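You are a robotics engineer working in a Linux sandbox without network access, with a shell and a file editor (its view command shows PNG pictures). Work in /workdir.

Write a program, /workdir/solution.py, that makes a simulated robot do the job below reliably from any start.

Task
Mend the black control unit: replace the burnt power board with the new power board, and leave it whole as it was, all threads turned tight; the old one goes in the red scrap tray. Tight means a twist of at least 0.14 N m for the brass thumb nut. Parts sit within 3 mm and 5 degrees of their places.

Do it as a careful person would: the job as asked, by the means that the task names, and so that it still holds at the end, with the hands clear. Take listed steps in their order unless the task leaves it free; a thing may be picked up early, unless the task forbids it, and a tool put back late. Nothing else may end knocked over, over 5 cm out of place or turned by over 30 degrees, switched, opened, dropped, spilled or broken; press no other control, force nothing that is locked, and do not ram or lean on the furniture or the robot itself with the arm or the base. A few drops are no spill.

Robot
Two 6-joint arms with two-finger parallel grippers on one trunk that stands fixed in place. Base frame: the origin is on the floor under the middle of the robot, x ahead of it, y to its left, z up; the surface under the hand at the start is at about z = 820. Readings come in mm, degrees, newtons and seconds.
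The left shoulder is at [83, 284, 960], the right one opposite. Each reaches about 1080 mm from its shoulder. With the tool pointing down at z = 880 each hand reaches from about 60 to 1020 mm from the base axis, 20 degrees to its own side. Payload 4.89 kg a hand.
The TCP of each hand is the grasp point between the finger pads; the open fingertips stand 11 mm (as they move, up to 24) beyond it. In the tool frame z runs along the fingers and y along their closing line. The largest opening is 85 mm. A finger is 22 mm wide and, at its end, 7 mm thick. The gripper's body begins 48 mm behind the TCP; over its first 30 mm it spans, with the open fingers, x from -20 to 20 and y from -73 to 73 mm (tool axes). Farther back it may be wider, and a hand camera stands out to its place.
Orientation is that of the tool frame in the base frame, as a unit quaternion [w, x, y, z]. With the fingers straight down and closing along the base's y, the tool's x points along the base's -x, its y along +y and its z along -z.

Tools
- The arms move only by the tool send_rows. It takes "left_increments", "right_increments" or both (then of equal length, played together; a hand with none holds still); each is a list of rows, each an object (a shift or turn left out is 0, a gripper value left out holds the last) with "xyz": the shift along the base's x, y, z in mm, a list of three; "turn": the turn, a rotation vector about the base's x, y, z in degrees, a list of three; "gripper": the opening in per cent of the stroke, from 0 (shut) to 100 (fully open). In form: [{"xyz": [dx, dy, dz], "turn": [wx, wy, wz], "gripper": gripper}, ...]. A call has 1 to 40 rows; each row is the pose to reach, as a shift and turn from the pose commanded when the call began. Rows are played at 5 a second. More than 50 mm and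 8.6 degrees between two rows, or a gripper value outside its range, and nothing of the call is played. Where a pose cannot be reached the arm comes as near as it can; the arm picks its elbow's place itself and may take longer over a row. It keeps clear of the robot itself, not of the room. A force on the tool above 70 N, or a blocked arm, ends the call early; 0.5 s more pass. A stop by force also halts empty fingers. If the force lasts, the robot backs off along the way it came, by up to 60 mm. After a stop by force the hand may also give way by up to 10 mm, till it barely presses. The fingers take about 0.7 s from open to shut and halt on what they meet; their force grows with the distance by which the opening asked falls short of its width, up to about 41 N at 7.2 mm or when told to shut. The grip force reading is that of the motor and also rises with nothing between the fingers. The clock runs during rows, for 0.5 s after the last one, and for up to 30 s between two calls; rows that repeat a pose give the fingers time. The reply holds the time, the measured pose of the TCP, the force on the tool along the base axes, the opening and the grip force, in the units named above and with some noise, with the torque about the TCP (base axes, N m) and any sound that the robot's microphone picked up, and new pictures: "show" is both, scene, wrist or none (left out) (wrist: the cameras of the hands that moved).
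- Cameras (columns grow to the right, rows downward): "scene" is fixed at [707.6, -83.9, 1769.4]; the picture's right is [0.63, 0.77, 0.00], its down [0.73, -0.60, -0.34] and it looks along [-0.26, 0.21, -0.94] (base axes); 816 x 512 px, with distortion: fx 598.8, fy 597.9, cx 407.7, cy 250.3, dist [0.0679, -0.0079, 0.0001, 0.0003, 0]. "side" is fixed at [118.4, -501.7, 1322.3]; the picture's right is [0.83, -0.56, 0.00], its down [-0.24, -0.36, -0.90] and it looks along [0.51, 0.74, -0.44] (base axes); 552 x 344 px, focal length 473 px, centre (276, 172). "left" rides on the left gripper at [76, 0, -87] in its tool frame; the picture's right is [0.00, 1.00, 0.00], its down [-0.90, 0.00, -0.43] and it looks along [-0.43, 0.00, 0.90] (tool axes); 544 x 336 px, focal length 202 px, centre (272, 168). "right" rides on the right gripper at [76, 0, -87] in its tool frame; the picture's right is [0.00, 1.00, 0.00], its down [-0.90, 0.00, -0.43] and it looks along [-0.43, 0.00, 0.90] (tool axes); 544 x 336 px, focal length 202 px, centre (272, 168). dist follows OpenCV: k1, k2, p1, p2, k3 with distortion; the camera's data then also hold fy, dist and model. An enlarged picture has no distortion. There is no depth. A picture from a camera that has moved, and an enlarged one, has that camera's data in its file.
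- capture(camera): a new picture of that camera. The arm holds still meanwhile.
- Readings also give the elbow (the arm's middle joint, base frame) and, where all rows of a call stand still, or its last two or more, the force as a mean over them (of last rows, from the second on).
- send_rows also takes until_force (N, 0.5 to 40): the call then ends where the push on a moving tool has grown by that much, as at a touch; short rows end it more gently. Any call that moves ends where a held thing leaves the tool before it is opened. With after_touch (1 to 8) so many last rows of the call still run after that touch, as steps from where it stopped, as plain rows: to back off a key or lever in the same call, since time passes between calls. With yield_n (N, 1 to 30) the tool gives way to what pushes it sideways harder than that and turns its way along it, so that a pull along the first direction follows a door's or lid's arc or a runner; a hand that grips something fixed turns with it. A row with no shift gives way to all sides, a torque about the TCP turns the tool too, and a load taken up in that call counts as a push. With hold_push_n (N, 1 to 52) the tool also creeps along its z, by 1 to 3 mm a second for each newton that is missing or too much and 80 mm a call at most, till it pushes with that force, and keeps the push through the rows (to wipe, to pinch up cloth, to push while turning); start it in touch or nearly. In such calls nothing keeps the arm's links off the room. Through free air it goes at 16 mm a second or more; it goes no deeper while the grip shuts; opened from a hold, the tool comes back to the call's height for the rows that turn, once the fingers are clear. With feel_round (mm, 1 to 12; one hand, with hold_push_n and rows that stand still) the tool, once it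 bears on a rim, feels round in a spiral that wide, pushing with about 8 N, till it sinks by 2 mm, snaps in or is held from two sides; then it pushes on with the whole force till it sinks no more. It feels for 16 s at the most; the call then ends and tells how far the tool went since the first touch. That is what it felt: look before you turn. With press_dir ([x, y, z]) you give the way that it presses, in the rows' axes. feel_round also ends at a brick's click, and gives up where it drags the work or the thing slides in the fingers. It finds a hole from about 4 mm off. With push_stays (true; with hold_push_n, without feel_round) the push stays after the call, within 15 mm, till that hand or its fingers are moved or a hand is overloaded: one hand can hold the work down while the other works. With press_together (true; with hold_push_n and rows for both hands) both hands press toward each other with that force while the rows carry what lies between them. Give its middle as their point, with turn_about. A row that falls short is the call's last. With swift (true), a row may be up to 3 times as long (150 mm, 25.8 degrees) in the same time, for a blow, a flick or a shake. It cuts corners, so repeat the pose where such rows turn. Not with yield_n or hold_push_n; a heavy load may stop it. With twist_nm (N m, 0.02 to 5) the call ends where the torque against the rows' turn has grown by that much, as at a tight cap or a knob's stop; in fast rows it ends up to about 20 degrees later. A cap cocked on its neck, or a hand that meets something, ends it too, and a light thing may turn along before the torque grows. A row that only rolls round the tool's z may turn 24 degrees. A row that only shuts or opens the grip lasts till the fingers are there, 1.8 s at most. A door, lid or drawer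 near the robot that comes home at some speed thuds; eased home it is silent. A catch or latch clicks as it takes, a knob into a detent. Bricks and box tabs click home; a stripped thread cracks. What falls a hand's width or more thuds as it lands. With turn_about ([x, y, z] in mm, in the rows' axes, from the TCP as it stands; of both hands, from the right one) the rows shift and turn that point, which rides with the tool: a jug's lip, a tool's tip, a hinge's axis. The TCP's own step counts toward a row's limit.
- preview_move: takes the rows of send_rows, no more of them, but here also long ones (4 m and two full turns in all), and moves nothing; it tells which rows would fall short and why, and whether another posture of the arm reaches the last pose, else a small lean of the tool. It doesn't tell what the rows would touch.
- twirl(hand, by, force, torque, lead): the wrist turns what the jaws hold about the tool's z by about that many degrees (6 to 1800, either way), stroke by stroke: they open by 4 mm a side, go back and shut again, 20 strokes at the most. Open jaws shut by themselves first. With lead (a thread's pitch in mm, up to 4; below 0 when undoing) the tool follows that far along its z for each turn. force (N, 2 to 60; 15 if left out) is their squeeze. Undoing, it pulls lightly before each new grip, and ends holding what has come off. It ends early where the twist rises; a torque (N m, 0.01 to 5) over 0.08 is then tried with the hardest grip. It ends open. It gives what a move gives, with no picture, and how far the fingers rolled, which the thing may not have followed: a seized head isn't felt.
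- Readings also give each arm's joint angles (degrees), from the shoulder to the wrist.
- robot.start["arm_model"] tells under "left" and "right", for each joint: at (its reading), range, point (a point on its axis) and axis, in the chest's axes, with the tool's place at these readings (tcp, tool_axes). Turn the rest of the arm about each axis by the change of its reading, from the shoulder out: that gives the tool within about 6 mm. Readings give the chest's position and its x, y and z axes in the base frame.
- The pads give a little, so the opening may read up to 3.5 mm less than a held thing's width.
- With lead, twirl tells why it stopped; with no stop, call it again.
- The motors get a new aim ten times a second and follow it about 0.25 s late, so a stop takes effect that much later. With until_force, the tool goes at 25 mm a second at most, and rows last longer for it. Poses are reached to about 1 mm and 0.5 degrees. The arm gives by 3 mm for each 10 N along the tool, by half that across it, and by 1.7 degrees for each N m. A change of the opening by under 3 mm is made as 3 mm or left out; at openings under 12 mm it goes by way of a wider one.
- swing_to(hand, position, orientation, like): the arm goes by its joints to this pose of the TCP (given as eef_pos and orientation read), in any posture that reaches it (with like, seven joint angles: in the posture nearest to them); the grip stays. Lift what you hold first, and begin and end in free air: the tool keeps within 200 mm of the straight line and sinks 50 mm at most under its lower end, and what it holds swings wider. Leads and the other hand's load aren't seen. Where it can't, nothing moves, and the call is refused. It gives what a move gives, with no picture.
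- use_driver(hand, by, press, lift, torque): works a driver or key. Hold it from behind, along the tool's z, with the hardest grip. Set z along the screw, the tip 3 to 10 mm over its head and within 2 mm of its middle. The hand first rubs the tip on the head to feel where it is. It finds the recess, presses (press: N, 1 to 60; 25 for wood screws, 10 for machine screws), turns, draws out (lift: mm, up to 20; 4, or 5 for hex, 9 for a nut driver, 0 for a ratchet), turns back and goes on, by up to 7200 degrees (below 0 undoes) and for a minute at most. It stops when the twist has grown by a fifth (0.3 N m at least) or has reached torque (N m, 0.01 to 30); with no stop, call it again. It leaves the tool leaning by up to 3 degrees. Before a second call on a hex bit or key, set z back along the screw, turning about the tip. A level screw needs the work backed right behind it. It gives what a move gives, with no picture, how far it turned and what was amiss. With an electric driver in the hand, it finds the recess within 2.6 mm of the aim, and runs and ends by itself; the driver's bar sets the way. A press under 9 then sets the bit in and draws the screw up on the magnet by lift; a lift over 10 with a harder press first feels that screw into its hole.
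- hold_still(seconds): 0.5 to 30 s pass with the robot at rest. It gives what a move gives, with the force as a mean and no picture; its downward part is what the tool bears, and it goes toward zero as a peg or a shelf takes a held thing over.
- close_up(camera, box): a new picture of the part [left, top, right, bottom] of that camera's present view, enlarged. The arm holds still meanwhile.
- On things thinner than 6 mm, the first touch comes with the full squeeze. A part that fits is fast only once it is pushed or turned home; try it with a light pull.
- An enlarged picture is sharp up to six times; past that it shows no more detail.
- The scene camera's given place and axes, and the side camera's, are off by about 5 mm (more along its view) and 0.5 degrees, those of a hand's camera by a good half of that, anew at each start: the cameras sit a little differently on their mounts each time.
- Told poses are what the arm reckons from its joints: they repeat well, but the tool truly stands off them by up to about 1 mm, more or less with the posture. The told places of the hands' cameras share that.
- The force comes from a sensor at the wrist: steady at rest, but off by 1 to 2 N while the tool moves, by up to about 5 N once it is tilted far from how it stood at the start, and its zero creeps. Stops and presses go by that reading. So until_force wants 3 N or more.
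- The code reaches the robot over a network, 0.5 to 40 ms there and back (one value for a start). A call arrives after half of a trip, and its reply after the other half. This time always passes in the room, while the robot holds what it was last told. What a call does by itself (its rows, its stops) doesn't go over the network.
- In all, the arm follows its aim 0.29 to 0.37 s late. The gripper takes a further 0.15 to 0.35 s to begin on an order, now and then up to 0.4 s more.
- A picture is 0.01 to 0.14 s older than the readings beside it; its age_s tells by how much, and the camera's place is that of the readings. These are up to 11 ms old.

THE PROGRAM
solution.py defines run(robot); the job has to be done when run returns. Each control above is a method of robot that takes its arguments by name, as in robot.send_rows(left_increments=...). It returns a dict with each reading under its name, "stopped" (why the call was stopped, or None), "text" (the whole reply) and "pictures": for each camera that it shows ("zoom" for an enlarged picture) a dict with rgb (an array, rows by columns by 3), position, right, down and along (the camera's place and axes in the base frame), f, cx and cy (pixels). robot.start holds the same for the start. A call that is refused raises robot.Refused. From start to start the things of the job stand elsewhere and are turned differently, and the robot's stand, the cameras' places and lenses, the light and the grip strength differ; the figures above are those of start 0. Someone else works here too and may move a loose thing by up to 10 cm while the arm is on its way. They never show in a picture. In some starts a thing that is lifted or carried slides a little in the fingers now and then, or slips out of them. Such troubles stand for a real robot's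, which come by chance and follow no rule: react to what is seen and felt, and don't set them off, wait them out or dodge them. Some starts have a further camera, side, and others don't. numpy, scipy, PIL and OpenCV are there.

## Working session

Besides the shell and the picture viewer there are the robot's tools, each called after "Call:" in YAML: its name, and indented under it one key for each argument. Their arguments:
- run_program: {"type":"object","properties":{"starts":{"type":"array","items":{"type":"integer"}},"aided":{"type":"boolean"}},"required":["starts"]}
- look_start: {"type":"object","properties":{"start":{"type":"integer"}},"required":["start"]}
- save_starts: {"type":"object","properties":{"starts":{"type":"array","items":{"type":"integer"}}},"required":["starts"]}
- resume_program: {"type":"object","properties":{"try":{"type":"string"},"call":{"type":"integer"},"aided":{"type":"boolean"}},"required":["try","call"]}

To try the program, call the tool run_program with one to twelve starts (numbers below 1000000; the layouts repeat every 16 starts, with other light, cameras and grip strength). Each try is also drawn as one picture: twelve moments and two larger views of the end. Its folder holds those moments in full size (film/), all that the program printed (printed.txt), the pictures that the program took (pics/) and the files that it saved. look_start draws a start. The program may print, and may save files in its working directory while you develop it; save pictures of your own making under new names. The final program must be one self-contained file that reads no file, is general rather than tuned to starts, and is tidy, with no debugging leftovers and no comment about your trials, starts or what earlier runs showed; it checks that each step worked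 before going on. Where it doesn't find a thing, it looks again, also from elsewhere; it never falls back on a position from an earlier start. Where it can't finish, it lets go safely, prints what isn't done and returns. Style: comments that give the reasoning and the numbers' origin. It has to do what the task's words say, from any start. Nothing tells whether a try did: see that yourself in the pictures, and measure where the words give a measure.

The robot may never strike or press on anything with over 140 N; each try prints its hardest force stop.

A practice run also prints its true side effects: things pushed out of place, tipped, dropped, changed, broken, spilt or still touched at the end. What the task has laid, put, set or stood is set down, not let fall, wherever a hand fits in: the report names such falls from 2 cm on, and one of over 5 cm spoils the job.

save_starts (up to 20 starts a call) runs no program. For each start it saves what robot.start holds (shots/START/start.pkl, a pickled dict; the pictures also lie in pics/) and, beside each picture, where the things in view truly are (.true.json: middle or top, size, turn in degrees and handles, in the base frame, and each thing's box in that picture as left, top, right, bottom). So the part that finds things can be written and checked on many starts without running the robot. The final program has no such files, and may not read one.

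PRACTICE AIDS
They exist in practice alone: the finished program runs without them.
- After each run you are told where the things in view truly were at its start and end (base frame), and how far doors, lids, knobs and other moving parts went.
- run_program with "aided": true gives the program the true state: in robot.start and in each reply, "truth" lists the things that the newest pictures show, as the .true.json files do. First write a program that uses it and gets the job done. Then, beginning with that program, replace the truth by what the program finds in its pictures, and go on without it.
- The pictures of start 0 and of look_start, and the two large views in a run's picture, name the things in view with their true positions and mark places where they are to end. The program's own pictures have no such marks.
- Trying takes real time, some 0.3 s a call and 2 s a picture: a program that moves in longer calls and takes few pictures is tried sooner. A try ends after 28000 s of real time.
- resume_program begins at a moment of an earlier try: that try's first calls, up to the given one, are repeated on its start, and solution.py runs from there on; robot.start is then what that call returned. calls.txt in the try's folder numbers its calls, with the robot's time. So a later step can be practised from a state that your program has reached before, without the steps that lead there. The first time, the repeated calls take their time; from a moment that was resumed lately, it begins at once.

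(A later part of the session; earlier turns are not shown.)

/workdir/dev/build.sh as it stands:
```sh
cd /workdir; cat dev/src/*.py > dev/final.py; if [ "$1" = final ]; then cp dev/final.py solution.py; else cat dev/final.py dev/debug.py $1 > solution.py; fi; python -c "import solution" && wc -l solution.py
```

Call:
run_program:
  starts: [400,401,402,403,404,405,406,407,408,409,410,411]

```text
start 400: the program ran to its end; ended at 955 s after 476 calls; force stops 0; side effects: none; picture: runs/050_start400/film.png
truly, at the start (base frame, mm): control unit case middle [671.0, 37.0, 850.0], turned -67.0 degrees; new power board middle [493.0, -34.0, 831.0], turned -34.0 degrees; control unit lid middle [668.0, 43.0, 870.0], turned -67.0 degrees; brass thumb nut middle [647.0, 90.0, 875.0], turned -67.0 degrees; brass thumb nut middle [689.0, -5.0, 875.0], turned -67.0 degrees; ctl scrap top [469.0, 194.0, 824.0], turned -47.0 degrees; steel parts dish middle [573.0, 290.0, 841.0], turned -45.0 degrees; red scrap tray middle [469.0, 194.0, 831.0], turned -47.0 degrees; clear glass fuse middle [716.0, 152.0, 825.0], turned -33.0 degrees; smoky glass fuse middle [735.0, 185.0, 825.0], turned -59.0 degrees; soft paint brush middle [714.0, 361.0, 828.0], turned -37.0 degrees; power lock switch middle [795.0, 114.0, 853.0], turned to -13.0 degrees (shut -13.0, open 13.0); wash bowl middle [753.0, 499.0, 854.0], turned -45.0 degrees; throttle knob middle [829.0, 80.0, 860.0], turned to 0.0 degrees (shut 0.0, open 230.0); test throttle box middle [817.0, 88.0, 834.0], turned -45.0 degrees; lab beaker middle [863.0, 339.0, 867.0], turned -45.0 degrees
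truly, at the end (base frame, mm): control unit case middle [669.0, 36.0, 850.0], turned -68.0 degrees; new power board middle [666.0, 42.0, 835.0], turned -68.0 degrees; control unit lid middle [667.0, 42.0, 870.0], turned -68.0 degrees; brass thumb nut middle [646.0, 90.0, 875.0], turned -88.0 degrees; brass thumb nut middle [686.0, -6.0, 875.0], turned -136.0 degrees; burnt power board middle [469.0, 193.0, 835.0], turned -47.0 degrees; ctl scrap top [469.0, 194.0, 824.0], turned -47.0 degrees; steel parts dish middle [573.0, 290.0, 841.0], turned -45.0 degrees; red scrap tray middle [469.0, 194.0, 831.0], turned -47.0 degrees
truly, parts that move: power lock switch turns from -13 (shut) to 13 (open) degrees: -13 at the start, -13 to -13 on the way, -13 at the end; throttle knob turns from 0 (shut) to 230 (open) degrees: 0 at the start, 0 to 0 on the way, 0 at the end
Trying again: the second thumb nut is not in the fingers.

start 401: the program ran to its end; ended at 830 s after 418 calls; force stops 0; side effects: none; picture: runs/050_start401/film.png
truly, at the start (base frame, mm): control unit case middle [650.0, -72.0, 850.0], turned -35.0 degrees; new power board middle [447.0, -32.0, 831.0], turned 91.0 degrees; control unit lid middle [645.0, -69.0, 870.0], turned -35.0 degrees; brass thumb nut middle [602.0, -39.0, 875.0], turned -35.0 degrees; brass thumb nut middle [687.0, -98.0, 875.0], turned -35.0 degrees; ctl scrap top [467.0, 134.0, 824.0], turned -45.0 degrees; steel parts dish middle [573.0, 219.0, 841.0], turned -45.0 degrees; red scrap tray middle [467.0, 134.0, 831.0], turned -45.0 degrees; soft paint brush middle [714.0, 290.0, 828.0], turned -37.0 degrees; smoky glass fuse middle [735.0, 115.0, 825.0], turned -59.0 degrees;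 clear glass fuse middle [716.0, 82.0, 825.0], turned -33.0 degrees; wash bowl middle [753.0, 428.0, 854.0], turned -45.0 degrees
truly, at the end (base frame, mm): control unit case middle [649.0, -75.0, 850.0], turned -34.0 degrees; new power board middle [644.0, -72.0, 835.0], turned -34.0 degrees; control unit lid middle [644.0, -71.0, 870.0], turned -34.0 degrees; brass thumb nut middle [601.0, -42.0, 875.0], turned -11.0 degrees; brass thumb nut middle [687.0, -100.0, 875.0], turned -102.0 degrees; burnt power board middle [467.0, 134.0, 835.0], turned -27.0 degrees; ctl scrap top [467.0, 134.0, 824.0], turned -45.0 degrees; steel parts dish middle [573.0, 219.0, 841.0], turned -45.0 degrees
truly, parts that move: power lock switch turns from -13 (shut) to 13 (open) degrees: -13 at the start, -13 to -13 on the way, -13 at the end; throttle knob turns from 0 (shut) to 230 (open) degrees: 0 at the start, 0 to 0 on the way, 0 at the end

start 402: the program ran to its end; ended at 944 s after 456 calls; force stops 0; side effects: none; picture: runs/050_start402/film.png
truly, at the start (base frame, mm): control unit case middle [562.0, -63.0, 850.0], turned 23.0 degrees; new power board middle [420.0, -5.0, 831.0], turned -144.0 degrees; control unit lid middle [556.0, -65.0, 870.0], turned 23.0 degrees; brass thumb nut middle [509.0, -85.0, 875.0], turned 23.0 degrees; brass thumb nut middle [604.0, -45.0, 875.0], turned 23.0 degrees; ctl scrap top [502.0, 99.0, 824.0], turned -45.0 degrees; steel parts dish middle [608.0, 184.0, 841.0], turned -45.0 degrees; red scrap tray middle [502.0, 99.0, 831.0], turned -45.0 degrees; soft paint brush middle [749.0, 255.0, 828.0], turned -37.0 degrees; smoky glass fuse middle [770.0, 79.0, 825.0], turned -59.0 degrees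; clear glass fuse middle [751.0, 47.0, 825.0], turned -33.0 degrees; wash bowl middle [788.0, 393.0, 854.0], turned -45.0 degrees
truly, at the end (base frame, mm): control unit case middle [563.0, -62.0, 850.0], turned 24.0 degrees; new power board middle [557.0, -65.0, 835.0], turned 24.0 degrees; control unit lid middle [557.0, -65.0, 870.0], turned 24.0 degrees; brass thumb nut middle [509.0, -86.0, 875.0], turned -121.0 degrees; brass thumb nut middle [604.0, -44.0, 875.0], turned -84.0 degrees; burnt power board middle [502.0, 100.0, 835.0], turned -27.0 degrees; ctl scrap top [502.0, 99.0, 824.0], turned -45.0 degrees
truly, parts that move: power lock switch turns from -13 (shut) to 13 (open) degrees: -13 at the start, -13 to -13 on the way, -13 at the end; throttle knob turns from 0 (shut) to 230 (open) degrees: 0 at the start, 0 to 0 on the way, 0 at the end
Trying again: the new power board is not in the fingers.

start 403: the program ran to its end; ended at 1001 s after 492 calls; force stops 0; side effects: none; picture: runs/050_start403/film.png
truly, at the start (base frame, mm): control unit case middle [833.0, -84.0, 850.0], turned -65.0 degrees; new power board middle [786.0, 139.0, 831.0], turned -116.0 degrees; control unit lid middle [830.0, -78.0, 870.0], turned -65.0 degrees; brass thumb nut middle [808.0, -31.0, 875.0], turned -65.0 degrees; brass thumb nut middle [852.0, -125.0, 875.0], turned -65.0 degrees; ctl scrap top [900.0, 89.0, 824.0], turned -92.0 degrees
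truly, at the end (base frame, mm): control unit case middle [832.0, -87.0, 850.0], turned -66.0 degrees; new power board middle [829.0, -81.0, 835.0], turned -66.0 degrees; control unit lid middle [830.0, -81.0, 870.0], turned -66.0 degrees; brass thumb nut middle [808.0, -33.0, 875.0], turned -86.0 degrees; brass thumb nut middle [850.0, -128.0, 875.0], turned -92.0 degrees; burnt power board middle [902.0, 90.0, 835.0], turned -74.0 degrees; ctl scrap top [900.0, 89.0, 824.0], turned -92.0 degrees
truly, parts that move: power lock switch turns from -13 (shut) to 13 (open) degrees: -13 at the start, -13 to -13 on the way, -13 at the end; throttle knob turns from 0 (shut) to 230 (open) degrees: 0 at the start, 0 to 0 on the way, 0 at the end
Trying again: the second thumb nut does not come free.

start 404: the program ran to its end; ended at 810 s after 395 calls; force stops 0; side effects: none; picture: runs/050_start404/film.png
truly, at the start (base frame, mm): control unit case middle [595.0, -73.0, 850.0], turned -20.0 degrees; new power board middle [421.0, 6.0, 831.0], turned -145.0 degrees; control unit lid middle [589.0, -71.0, 870.0], turned -20.0 degrees; brass thumb nut middle [540.0, -54.0, 875.0], turned -20.0 degrees; brass thumb nut middle [638.0, -89.0, 875.0], turned -20.0 degrees; ctl scrap top [502.0, 99.0, 824.0], turned -45.0 degrees; steel parts dish middle [608.0, 184.0, 841.0], turned -45.0 degrees; red scrap tray middle [502.0, 99.0, 831.0], turned -45.0 degrees; clear glass fuse middle [751.0, 46.0, 825.0], turned -33.0 degrees; soft paint brush middle [750.0, 255.0, 828.0], turned -37.0 degrees; smoky glass fuse middle [770.0, 79.0, 825.0], turned -59.0 degrees; power lock switch middle [830.0, 8.0, 853.0], turned to -13.0 degrees (shut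 -13.0, open 13.0)
truly, at the end (base frame, mm): control unit case middle [594.0, -75.0, 850.0], turned -23.0 degrees; new power board middle [588.0, -72.0, 835.0], turned -23.0 degrees; control unit lid middle [589.0, -73.0, 870.0], turned -23.0 degrees; brass thumb nut middle [540.0, -53.0, 875.0], turned -177.0 degrees; brass thumb nut middle [636.0, -93.0, 875.0], turned -168.0 degrees; burnt power board middle [502.0, 98.0, 835.0], turned -27.0 degrees; ctl scrap top [502.0, 99.0, 824.0], turned -45.0 degrees
truly, parts that move: power lock switch turns from -13 (shut) to 13 (open) degrees: -13 at the start, -13 to -13 on the way, -13 at the end; throttle knob turns from 0 (shut) to 230 (open) degrees: 0 at the start, 0 to 0 on the way, 0 at the end

start 405: the program ran to its end; ended at 767 s after 398 calls; force stops 0; side effects: none; picture: runs/050_start405/film.png
truly, at the start (base frame, mm): control unit case middle [579.0, -96.0, 850.0], turned -7.0 degrees; new power board middle [703.0, -22.0, 831.0], turned -77.0 degrees; control unit lid middle [572.0, -95.0, 870.0], turned -7.0 degrees; brass thumb nut middle [521.0, -89.0, 875.0], turned -7.0 degrees; brass thumb nut middle [624.0, -102.0, 875.0], turned -7.0 degrees; ctl scrap top [413.0, 5.0, 824.0], turned -45.0 degrees; steel parts dish middle [608.0, 184.0, 841.0], turned -45.0 degrees; red scrap tray middle [413.0, 5.0, 831.0], turned -45.0 degrees; clear glass fuse middle [751.0, 46.0, 825.0], turned -33.0 degrees; smoky glass fuse middle [770.0, 79.0, 825.0], turned -59.0 degrees; soft paint brush middle [750.0, 255.0, 828.0], turned -37.0 degrees; power lock switch middle [830.0, 8.0, 853.0], turned to -13.0 degrees (shut -13.0, open 13.0); throttle knob middle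 [865.0, -26.0, 860.0], turned to 0.0 degrees (shut 0.0, open 230.0); test throttle box middle [852.0, -18.0, 834.0], turned -45.0 degrees; wash bowl middle [788.0, 392.0, 854.0], turned -45.0 degrees; lab beaker middle [898.0, 233.0, 867.0], turned -45.0 degrees
truly, at the end (base frame, mm): control unit case middle [575.0, -98.0, 850.0], turned -7.0 degrees; new power board middle [568.0, -97.0, 835.0], turned -7.0 degrees; control unit lid middle [569.0, -98.0, 870.0], turned -7.0 degrees; brass thumb nut middle [517.0, -91.0, 875.0], turned 161.0 degrees; brass thumb nut middle [621.0, -104.0, 875.0], turned -104.0 degrees; burnt power board middle [411.0, 5.0, 835.0], turned -29.0 degrees; ctl scrap top [413.0, 5.0, 824.0], turned -45.0 degrees
truly, parts that move: power lock switch turns from -13 (shut) to 13 (open) degrees: -13 at the start, -13 to -13 on the way, -13 at the end; throttle knob turns from 0 (shut) to 230 (open) degrees: 0 at the start, 0 to 0 on the way, 0 at the end

start 406: the program ran to its end; ended at 903 s after 455 calls; force stops 0; side effects: none; picture: runs/050_start406/film.png
truly, at the start (base frame, mm): control unit case middle [667.0, -107.0, 850.0], turned -60.0 degrees; new power board middle [437.0, -26.0, 831.0], turned 98.0 degrees; control unit lid middle [663.0, -102.0, 870.0], turned -60.0 degrees; brass thumb nut middle [637.0, -57.0, 875.0], turned -60.0 degrees; brass thumb nut middle [690.0, -147.0, 875.0], turned -60.0 degrees; ctl scrap top [509.0, 76.0, 824.0], turned -52.0 degrees; red scrap tray middle [509.0, 76.0, 831.0], turned -52.0 degrees; steel parts dish middle [608.0, 184.0, 841.0], turned -45.0 degrees
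truly, at the end (base frame, mm): control unit case middle [672.0, -107.0, 850.0], turned -60.0 degrees; new power board middle [669.0, -101.0, 835.0], turned -59.0 degrees; control unit lid middle [669.0, -102.0, 870.0], turned -60.0 degrees; brass thumb nut middle [642.0, -57.0, 875.0], turned 7.0 degrees; brass thumb nut middle [695.0, -146.0, 875.0], turned -161.0 degrees; burnt power board middle [508.0, 77.0, 835.0], turned -34.0 degrees; ctl scrap top [509.0, 76.0, 824.0], turned -52.0 degrees
truly, parts that move: power lock switch turns from -13 (shut) to 13 (open) degrees: -13 at the start, -13 to -13 on the way, -13 at the end; throttle knob turns from 0 (shut) to 230 (open) degrees: 0 at the start, 0 to 0 on the way, 0 at the end
Trying again: the first thumb nut is not in the fingers.

start 407: the program ran to its end; ended at 809 s after 408 calls; force stops 0; side effects: none; picture: runs/050_start407/film.png
truly, at the start (base frame, mm): control unit case middle [694.0, -164.0, 850.0], turned -108.0 degrees; new power board middle [598.0, -33.0, 831.0], turned -126.0 degrees; control unit lid middle [696.0, -158.0, 870.0], turned -108.0 degrees; brass thumb nut middle [711.0, -108.0, 875.0], turned -108.0 degrees; brass thumb nut middle [680.0, -207.0, 875.0], turned -108.0 degrees; ctl scrap top [482.0, 52.0, 824.0], turned -54.0 degrees; steel parts dish middle [608.0, 184.0, 841.0], turned -45.0 degrees; red scrap tray middle [482.0, 52.0, 831.0], turned -54.0 degrees; soft paint brush middle [750.0, 255.0, 828.0], turned -37.0 degrees; smoky glass fuse middle [770.0, 79.0, 825.0], turned -59.0 degrees; clear glass fuse middle [751.0, 46.0, 825.0], turned -33.0 degrees; power lock switch middle [830.0, 8.0, 853.0], turned to -13.0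 degrees (shut -13.0, open 13.0); wash bowl middle [788.0, 392.0, 854.0], turned -45.0 degrees; lab beaker middle [898.0, 233.0, 867.0], turned -45.0 degrees; throttle knob middle [865.0, -26.0, 860.0], turned to 0.0 degrees (shut 0.0, open 230.0); test throttle box middle [852.0, -18.0, 834.0], turned -45.0 degrees
truly, at the end (base frame, mm): control unit case middle [691.0, -166.0, 850.0], turned -113.0 degrees; new power board middle [694.0, -160.0, 835.0], turned -113.0 degrees; control unit lid middle [692.0, -161.0, 870.0], turned -113.0 degrees; brass thumb nut middle [713.0, -112.0, 875.0], turned 124.0 degrees; brass thumb nut middle [673.0, -208.0, 875.0], turned -120.0 degrees; burnt power board middle [481.0, 51.0, 835.0], turned -72.0 degrees; ctl scrap top [482.0, 52.0, 824.0], turned -54.0 degrees
truly, parts that move: power lock switch turns from -13 (shut) to 13 (open) degrees: -13 at the start, -13 to -13 on the way, -13 at the end; throttle knob turns from 0 (shut) to 230 (open) degrees: 0 at the start, 0 to 0 on the way, 0 at the end

start 408: the program ran to its end; ended at 1282 s after 824 calls; force stops 0; side effects: none; picture: runs/050_start408/film.png
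truly, at the start (base frame, mm): control unit case middle [787.0, -121.0, 850.0], turned -15.0 degrees; new power board middle [616.0, -52.0, 831.0], turned 6.0 degrees; control unit lid middle [781.0, -120.0, 870.0], turned -15.0 degrees; brass thumb nut middle [731.0, -106.0, 875.0], turned -15.0 degrees; brass thumb nut middle [831.0, -133.0, 875.0], turned -15.0 degrees; ctl scrap top [459.0, 59.0, 824.0], turned -45.0 degrees; steel parts dish middle [608.0, 184.0, 841.0], turned -45.0 degrees; red scrap tray middle [459.0, 59.0, 831.0], turned -45.0 degrees; clear glass fuse middle [751.0, 47.0, 825.0], turned -33.0 degrees; soft paint brush middle [749.0, 255.0, 828.0], turned -37.0 degrees; smoky glass fuse middle [770.0, 79.0, 825.0], turned -59.0 degrees; power lock switch middle [830.0, 9.0, 853.0], turned to -13.0 degrees (shut -13.0, open 13.0)
truly, at the end (base frame, mm): control unit case middle [787.0, -121.0, 850.0], turned -14.0 degrees; new power board middle [780.0, -119.0, 835.0], turned -14.0 degrees; control unit lid middle [781.0, -120.0, 870.0], turned -14.0 degrees; brass thumb nut middle [730.0, -107.0, 875.0], turned -160.0 degrees; brass thumb nut middle [831.0, -133.0, 875.0], turned -33.0 degrees; burnt power board middle [458.0, 59.0, 835.0], turned -27.0 degrees; ctl scrap top [459.0, 59.0, 824.0], turned -45.0 degrees
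truly, parts that move: power lock switch turns from -13 (shut) to 13 (open) degrees: -13 at the start, -13 to -13 on the way, -13 at the end; throttle knob turns from 0 (shut) to 230 (open) degrees: 0 at the start, 0 to 0 on the way, 0 at the end
Trying again: the first thumb nut is not in the fingers.
Trying again: the first thumb nut is not in the fingers.
Trying again: the first thumb nut is not in the fingers.
Trying again: the second thumb nut is not in the fingers.
Trying again: the second thumb nut is not in the fingers.
Trying again: the second thumb nut is not in the fingers.
Trying again: the second thumb nut is not in the fingers.

start 409: the program ran to its end; ended at 868 s after 446 calls; force stops 0; side effects: none; picture: runs/050_start409/film.png
truly, at the start (base frame, mm): control unit case middle [747.0, -153.0, 850.0], turned -106.0 degrees; new power board middle [646.0, -1.0, 831.0], turned 38.0 degrees; control unit lid middle [749.0, -147.0, 870.0], turned -106.0 degrees; brass thumb nut middle [764.0, -97.0, 875.0], turned -106.0 degrees; brass thumb nut middle [735.0, -197.0, 875.0], turned -106.0 degrees; ctl scrap top [735.0, 141.0, 824.0], turned -96.0 degrees; red scrap tray middle [735.0, 141.0, 831.0], turned -96.0 degrees
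truly, at the end (base frame, mm): control unit case middle [747.0, -154.0, 850.0], turned -108.0 degrees; new power board middle [749.0, -148.0, 835.0], turned -108.0 degrees; control unit lid middle [749.0, -148.0, 870.0], turned -108.0 degrees; brass thumb nut middle [765.0, -98.0, 875.0], turned 143.0 degrees; brass thumb nut middle [732.0, -197.0, 875.0], turned 177.0 degrees; burnt power board middle [735.0, 139.0, 835.0], turned -96.0 degrees; ctl scrap top [735.0, 141.0, 824.0], turned -96.0 degrees
truly, parts that move: throttle knob turns from 0 (shut) to 230 (open) degrees: 0 at the start, 0 to 0 on the way, 0 at the end; power lock switch turns from -13 (shut) to 13 (open) degrees: -13 at the start, -13 to -13 on the way, -13 at the end
Trying again: the second thumb nut is not in the fingers.

start 410: the program ran to its end; ended at 852 s after 413 calls; force stops 0; side effects: none; picture: runs/050_start410/film.png
truly, at the start (base frame, mm): control unit case middle [594.0, -71.0, 850.0], turned -16.0 degrees; new power board middle [446.0, -11.0, 831.0], turned 151.0 degrees; control unit lid middle [587.0, -70.0, 870.0], turned -16.0 degrees; brass thumb nut middle [537.0, -55.0, 875.0], turned -16.0 degrees; brass thumb nut middle [637.0, -84.0, 875.0], turned -16.0 degrees; ctl scrap top [502.0, 99.0, 824.0], turned -45.0 degrees; steel parts dish middle [608.0, 184.0, 841.0], turned -45.0 degrees; red scrap tray middle [502.0, 99.0, 831.0], turned -45.0 degrees; soft paint brush middle [750.0, 255.0, 828.0], turned -37.0 degrees; clear glass fuse middle [751.0, 46.0, 825.0], turned -33.0 degrees; smoky glass fuse middle [770.0, 79.0, 825.0], turned -59.0 degrees; wash bowl middle [788.0, 392.0, 854.0], turned -45.0 degrees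; throttle knob middle [865.0, -26.0, 860.0], turned to 0.0 degrees (shut 0.0, open 230.0)
truly, at the end (base frame, mm): control unit case middle [600.0, -71.0, 850.0], turned -15.0 degrees; new power board middle [594.0, -69.0, 835.0], turned -15.0 degrees; control unit lid middle [594.0, -71.0, 870.0], turned -15.0 degrees; brass thumb nut middle [543.0, -56.0, 875.0], turned -142.0 degrees; brass thumb nut middle [644.0, -83.0, 875.0], turned -96.0 degrees; burnt power board middle [500.0, 99.0, 835.0], turned -27.0 degrees; ctl scrap top [502.0, 99.0, 824.0], turned -45.0 degrees
truly, parts that move: throttle knob turns from 0 (shut) to 230 (open) degrees: 0 at the start, 0 to 0 on the way, 0 at the end; power lock switch turns from -13 (shut) to 13 (open) degrees: -13 at the start, -13 to -13 on the way, -13 at the end

start 411: the program ran to its end; ended at 950 s after 446 calls; force stops 0; side effects: none; picture: runs/050_start411/film.png
truly, at the start (base frame, mm): control unit case middle [635.0, -159.0, 850.0], turned -48.0 degrees; new power board middle [650.0, -23.0, 831.0], turned 128.0 degrees; control unit lid middle [630.0, -154.0, 870.0], turned -48.0 degrees; brass thumb nut middle [596.0, -115.0, 875.0], turned -48.0 degrees; brass thumb nut middle [665.0, -193.0, 875.0], turned -48.0 degrees; ctl scrap top [459.0, 21.0, 824.0], turned 85.0 degrees; steel parts dish middle [608.0, 184.0, 841.0], turned -45.0 degrees; red scrap tray middle [459.0, 21.0, 831.0], turned 85.0 degrees; clear glass fuse middle [751.0, 46.0, 825.0], turned -33.0 degrees; smoky glass fuse middle [770.0, 79.0, 825.0], turned -59.0 degrees; soft paint brush middle [750.0, 255.0, 828.0], turned -37.0 degrees; power lock switch middle [830.0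, 8.0, 853.0], turned to -13.0 degrees (shut -13.0, open 13.0); throttle knob middle [865.0, -26.0, 860.0], turned to 0.0 degrees (shut 0.0, open 230.0); test throttle box middle [852.0, -18.0, 834.0], turned -45.0 degrees; lab beaker middle [898.0, 233.0, 867.0], turned -45.0 degrees
truly, at the end (base frame, mm): control unit case middle [638.0, -161.0, 850.0], turned -50.0 degrees; new power board middle [635.0, -157.0, 835.0], turned -51.0 degrees; control unit lid middle [635.0, -156.0, 870.0], turned -50.0 degrees; brass thumb nut middle [601.0, -116.0, 875.0], turned -28.0 degrees; brass thumb nut middle [668.0, -196.0, 875.0], turned -105.0 degrees; burnt power board middle [460.0, 22.0, 835.0], turned -77.0 degrees; ctl scrap top [459.0, 21.0, 824.0], turned 85.0 degrees
truly, parts that move: power lock switch turns from -13 (shut) to 13 (open) degrees: -13 at the start, -13 to -13 on the way, -13 at the end; throttle knob turns from 0 (shut) to 230 (open) degrees: 0 at the start, 0 to 0 on the way, 0 at the end
Trying again: the new power board is not in the fingers.
```

View /workdir/runs/050_start408/film.png

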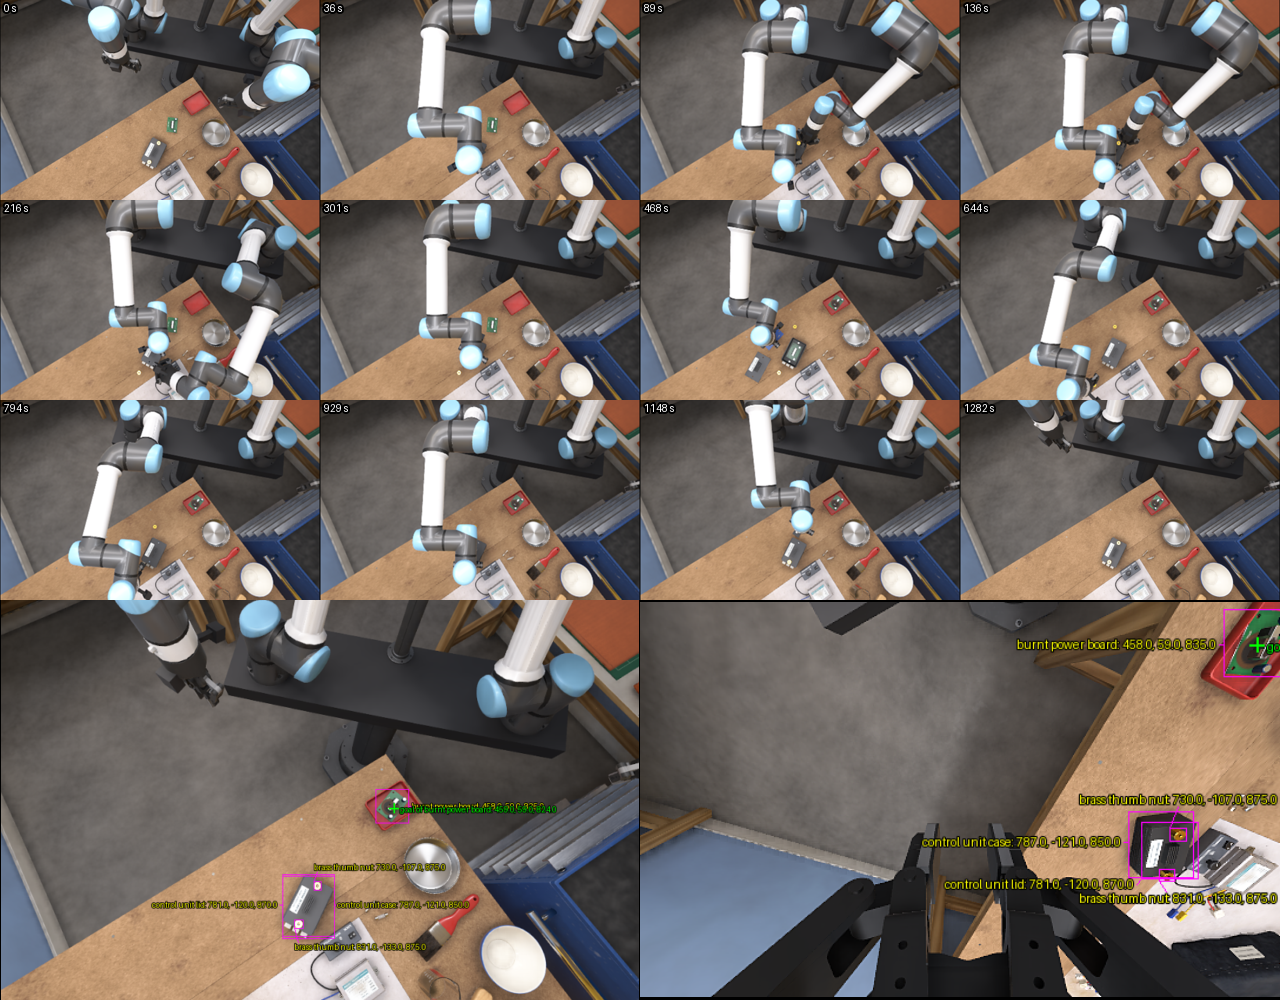

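```bash
cd /workdir; ls runs/050_start408 | head; head -5 runs/050_start408/calls.txt | cut -c1-250; for d in runs/050_start*; do echo $d $(grep -ci "held thing" $d/calls.txt) $(grep -ci "thud" $d/calls.txt) $(grep -ci "snap" $d/calls.txt); done; grep -i "held thing" runs/050_start408/calls.txt | cut -c1-220
```

```text
calls.txt
film
film.png
pics
printed.txt
solution.py
1 2.3 s send_rows
2 2.3 s close_up
3 4.2 s close_up
4 4.3 s close_up
5 4.7 s close_up
runs/050_start400 0 0 0
runs/050_start401 0 0 0
runs/050_start402 0 0 0
runs/050_start403 0 0 0
runs/050_start404 0 0 0
runs/050_start405 0 0 0
runs/050_start406 0 0 0
runs/050_start407 0 0 0
runs/050_start408 0 0 0
runs/050_start409 0 0 0
runs/050_start410 0 0 0
runs/050_start411 0 0 0
```

```bash
cd /workdir; sh dev/build.sh; cat dev/debug.py | head -70
```

```text
2392 solution.py


# ---- development wrapper ----
import pickle as _pk, sys as _sys, time as _tm, traceback as _tb
np.set_printoptions(precision=2, suppress=True, linewidth=200)
_log = open('log.txt', 'w'); _n = dict(call=0, pic=0); _fits = []
def show(T): return np.r_[T[:3, 3], yaw_of(T), turn_of(inv(levelled(T)) @ T)[:2]]
def LOG(*a): print(*a, file=_log, flush=True)
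def _who():
    names = [f.name for f in _tb.extract_stack()[:-2] if not f.name.startswith(('_', '<')) and f.name not in ('run', 'play', 'main')]
    return '.'.join(names[-3:])
class _Robot:
    def __init__(s, r): s._r = r; s.start = r.start; s.Refused = r.Refused
    def __getattr__(s, k):
        def call(**kw):
            o = getattr(s._r, k)(**kw); _n['call'] += 1
            if k == 'close_up': _n['pic'] = _n['call']; o['pictures']['zoom']['call'] = _n['call']
            return o
        return call
_play = Arm.play
def play(self, steps, **o):
    r = _play(self, steps, **o); e = inv(steps[-1][0]) @ self.tool
    extra = [l for l in r['text'].split('\n') if not l.startswith(('time_s', 'left_', 'right_', 'chest', 'right joints', 'left joints', 'stopped', 'truth'))]
    LOG('%3d t%.1f %s %s n%d' % (_n['call'], r['time_s'], self.name[0], _who(), len(steps)), self.split(self.tool).round(1), 'e', (self.tool - steps[-1][0])[:3, 3].round(1), round(norm(turn_of(e)), 2),
        'F', self.read('force'), 'Mz', self.read('moment')[2], 'w', self.read('gripper_width'), (r['stopped'] or '')[:60], ' '.join(extra)[:120])
    return r
Arm.play = play
_vi = View.__init__
def _init(self, p, mount=np.eye(4)): _vi(self, p, mount); self.call = p.get('call')
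View.__init__ = _init
_fit = fit
def fit(views, shape, guess, slack, reach, calibrate=False):
    m0 = views[0].mount
    T, q = _fit(views, shape, guess, slack, reach, calibrate)
    name = [k for k, v in globals().items() if v is shape and k.isupper()][0]
    LOG('      fit', views[0].call, _who(), name, 'q %.2f' % q, show(T), 'd', show(inv(guess) @ T), *((views[0].mount[:3, 3], turn_of(views[0].mount)) if calibrate else ()))
    _fits.append(dict(calls=[v.call for v in views], shape=name, guess=guess, slack=slack, reach=reach, T=T, q=q, mount=views[0].mount, m0=m0, who=_who()))
    _pk.dump(_fits, open('fits.pkl', 'wb'))
    return T, q
_seek = seek
def seek(view, shape, middle, radius, z):
    r = _seek(view, shape, middle, radius, z); LOG('      seek', view.call, z, [(round(float(s), 2), show(T)[[0, 1, 3]]) for s, T in r]); return r
_run = run
def run(robot):
    t = _tm.time(); _run(_Robot(robot)); LOG('wall', _tm.time() - t)
def _trace(cls, name, fmt):
    f = getattr(cls, name)
    def g(self, *a, **k):
        r = f(self, *a, **k); LOG('      ' + name, *fmt(self, r, *a)); return r
    setattr(cls, name, g)
_trace(Repair, 'lower', lambda s, r, *a: (s.load.thing.name, '%.1f' % r))
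_trace(Repair, 'tighten', lambda s, r, *a: ('%.2f' % r[0], 'after %.0f' % (a[1] - r[1])))
_trace(Repair, 'slide', lambda s, r, b, n: (s.load.thing.name, _who(), '%.2f' % r, (inv(n) - inv(b))[:3, 3], turn_of(inv(n) @ b)))
_trace(Repair, 'locate', lambda s, r, t: (t.name, show(t.at), 'tilt %.0f' % tilt_of(t.at), 'sits', s.sits(t)))
_trace(Repair, 'parking', lambda s, r, t, *a: (t.name, r.arm.name, show(r.goal)))
_persist = Repair.persist
def _p(self, step, *a):
    LOG('STEP', _n['call'], step.__name__, *[x.name for x in a if isinstance(x, Thing)]); return _persist(self, step, *a)
Repair.persist = _p
_si = Setback.__init__
def _sb(self, *a): _si(self, *a); LOG('SETBACK', _n['call'], *a)
Setback.__init__ = _sb
_trace(Repair, 'locate_nut', lambda s, r, t: (t.name, show(t.at), 'tilt %.0f' % tilt_of(t.at), 'sits', s.sits(t)))
_trace(Repair, 'way_out', lambda s, r, t: (t.name, r[0].arm.name, 'w', r[0].width, 'lean %.0f skew %.0f cost %.1f' % (lean_of(r[0].at), apart(r[0].at, t.at @ r[0].grip)[1], r[0].cost), 'goal', r[1][:2, 3], 'tilt %.0f lean %.0f' % (tilt_of(r[1]), lean_of(r[1] @ r[0].grip))))
_fb = fit_body
def fit_body(*a):
    T, q = _fb(*a); LOG('      body', [e.view.call for e in a[0]], 'q %.0f' % q, show(T), 'tilt %.0f' % tilt_of(T)); return T, q
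```

Call:
run_program:
  starts: [408]

```text
start 408: the program ran to its end; ended at 889 s after 444 calls; force stops 0; side effects: none; picture: runs/051_start408/film.png
truly, at the start (base frame, mm): control unit case middle [787.0, -121.0, 850.0], turned -15.0 degrees; new power board middle [616.0, -52.0, 831.0], turned 6.0 degrees; control unit lid middle [781.0, -120.0, 870.0], turned -15.0 degrees; brass thumb nut middle [731.0, -106.0, 875.0], turned -15.0 degrees; brass thumb nut middle [831.0, -133.0, 875.0], turned -15.0 degrees; ctl scrap top [459.0, 59.0, 824.0], turned -45.0 degrees; steel parts dish middle [608.0, 184.0, 841.0], turned -45.0 degrees; red scrap tray middle [459.0, 59.0, 831.0], turned -45.0 degrees; clear glass fuse middle [751.0, 47.0, 825.0], turned -33.0 degrees; soft paint brush middle [749.0, 255.0, 828.0], turned -37.0 degrees; smoky glass fuse middle [770.0, 79.0, 825.0], turned -59.0 degrees; power lock switch middle [830.0, 9.0, 853.0], turned to -13.0 degrees (shut -13.0, open 13.0)
truly, at the end (base frame, mm): control unit case middle [785.0, -123.0, 850.0], turned -14.0 degrees; new power board middle [779.0, -121.0, 835.0], turned -14.0 degrees; control unit lid middle [779.0, -122.0, 870.0], turned -14.0 degrees; brass thumb nut middle [729.0, -109.0, 875.0], turned 57.0 degrees; brass thumb nut middle [829.0, -135.0, 875.0], turned -122.0 degrees; burnt power board middle [459.0, 59.0, 835.0], turned -26.0 degrees; ctl scrap top [459.0, 59.0, 824.0], turned -45.0 degrees
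truly, parts that move: power lock switch turns from -13 (shut) to 13 (open) degrees: -13 at the start, -13 to -13 on the way, -13 at the end; throttle knob turns from 0 (shut) to 230 (open) degrees: 0 at the start, 0 to 0 on the way, 0 at the end
Trying again: the burnt power board is not in the fingers.
```

```bash
cd /workdir; sh dev/build.sh final; cmp solution.py dev/final_v32.py; ls runs/050_start408/pics | grep -c png; ls runs/050_start408/pics | head -4; cat dev/pc.py; awk '{printf "%s ", ($4=="close_up"? $1"*":"")} END{print ""}' runs/050_start408/calls.txt | tr -s ' ' | cut -c1-2500
```

```text
2325 solution.py
282
000_left.json
000_left.png
000_right.json
000_right.png
exec(open('/workdir/dev/vis.py').read())
ims=[]
for a in sys.argv[1:]:
    run,cs=a.split(':'); m=picmap(run)
    for c in cs.split(','):
        im=cv2.resize(cv2.imread(m[int(c)]),(400,247)); cv2.putText(im,run[9:]+':'+c,(3,18),0,.6,(255,255,255),2); ims.append(im)
while len(ims)%4: ims.append(ims[0]*0)
cv2.imwrite('/workdir/dev/a.png',np.vstack([np.hstack(ims[i:i+4]) for i in range(0,len(ims),4)]))
 2* 3* 4* 5* 6* 7* 9* 10* 11* 13* 15* 17* 19* 21* 23* 25* 26* 28* 30* 32* 34* 36* 38* 40* 42* 45* 47* 49* 51* 53* 55* 58* 67* 80* 89* 96* 98* 107* 124* 133* 140* 142* 144* 149* 153* 160* 162* 168* 183* 190* 192* 194* 195* 196* 198* 203* 208* 215* 217* 219* 221* 222* 223* 228* 233* 245* 247* 249* 254* 259* 273* 275* 277* 282* 287* 300* 302* 304* 309* 314* 315* 316* 318* 320* 321* 322* 324* 325* 326* 328* 329* 330* 332* 337* 342* 349* 351* 353* 354* 355* 357* 358* 359* 361* 362* 363* 365* 370* 375* 376* 377* 379* 381* 382* 383* 385* 386* 387* 389* 390* 391* 393* 398* 403* 410* 412* 414* 415* 416* 418* 419* 420* 422* 423* 424* 426* 431* 436* 443* 445* 447* 449* 450* 451* 453* 454* 455* 457* 458* 459*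 461* 466* 471* 472* 473* 474* 475* 477* 479* 480* 481* 483* 484* 485* 487* 488* 489* 491* 496* 501* 508* 510* 512* 514* 515* 516* 518* 519* 520* 522* 523* 524* 526* 528* 533* 538* 550* 552* 560* 587* 589* 594* 599* 601* 602* 603* 605* 606* 607* 609* 610* 611* 613* 615* 620* 625* 627* 628* 629* 631* 632* 633* 635* 636* 637* 639* 641* 646* 652* 654* 656* 657* 658* 660* 661* 662* 664* 665* 666* 668* 673* 680* 682* 684* 685* 686* 688* 689* 690* 692* 693* 694* 696* 701* 706* 713* 715* 717* 718* 719* 721* 722* 723* 725* 726* 727* 729* 734* 739* 746* 748* 750* 752* 753* 754* 756* 757* 758* 760* 761* 762* 764* 766* 771* 776* 783* 785* 793* 
```

```bash
cd /workdir/dev; python pc.py 050_start408:304,309,314,315,322,332,337,342,349,355,365,370,375,383,393,398,403,410,416,426,431,436,443,451,461,466,471,481,491,496,501,508; ls -la a.png
```

```text
-rw-r--r-- 1 agent agent 4662053 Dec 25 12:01 a.png
```

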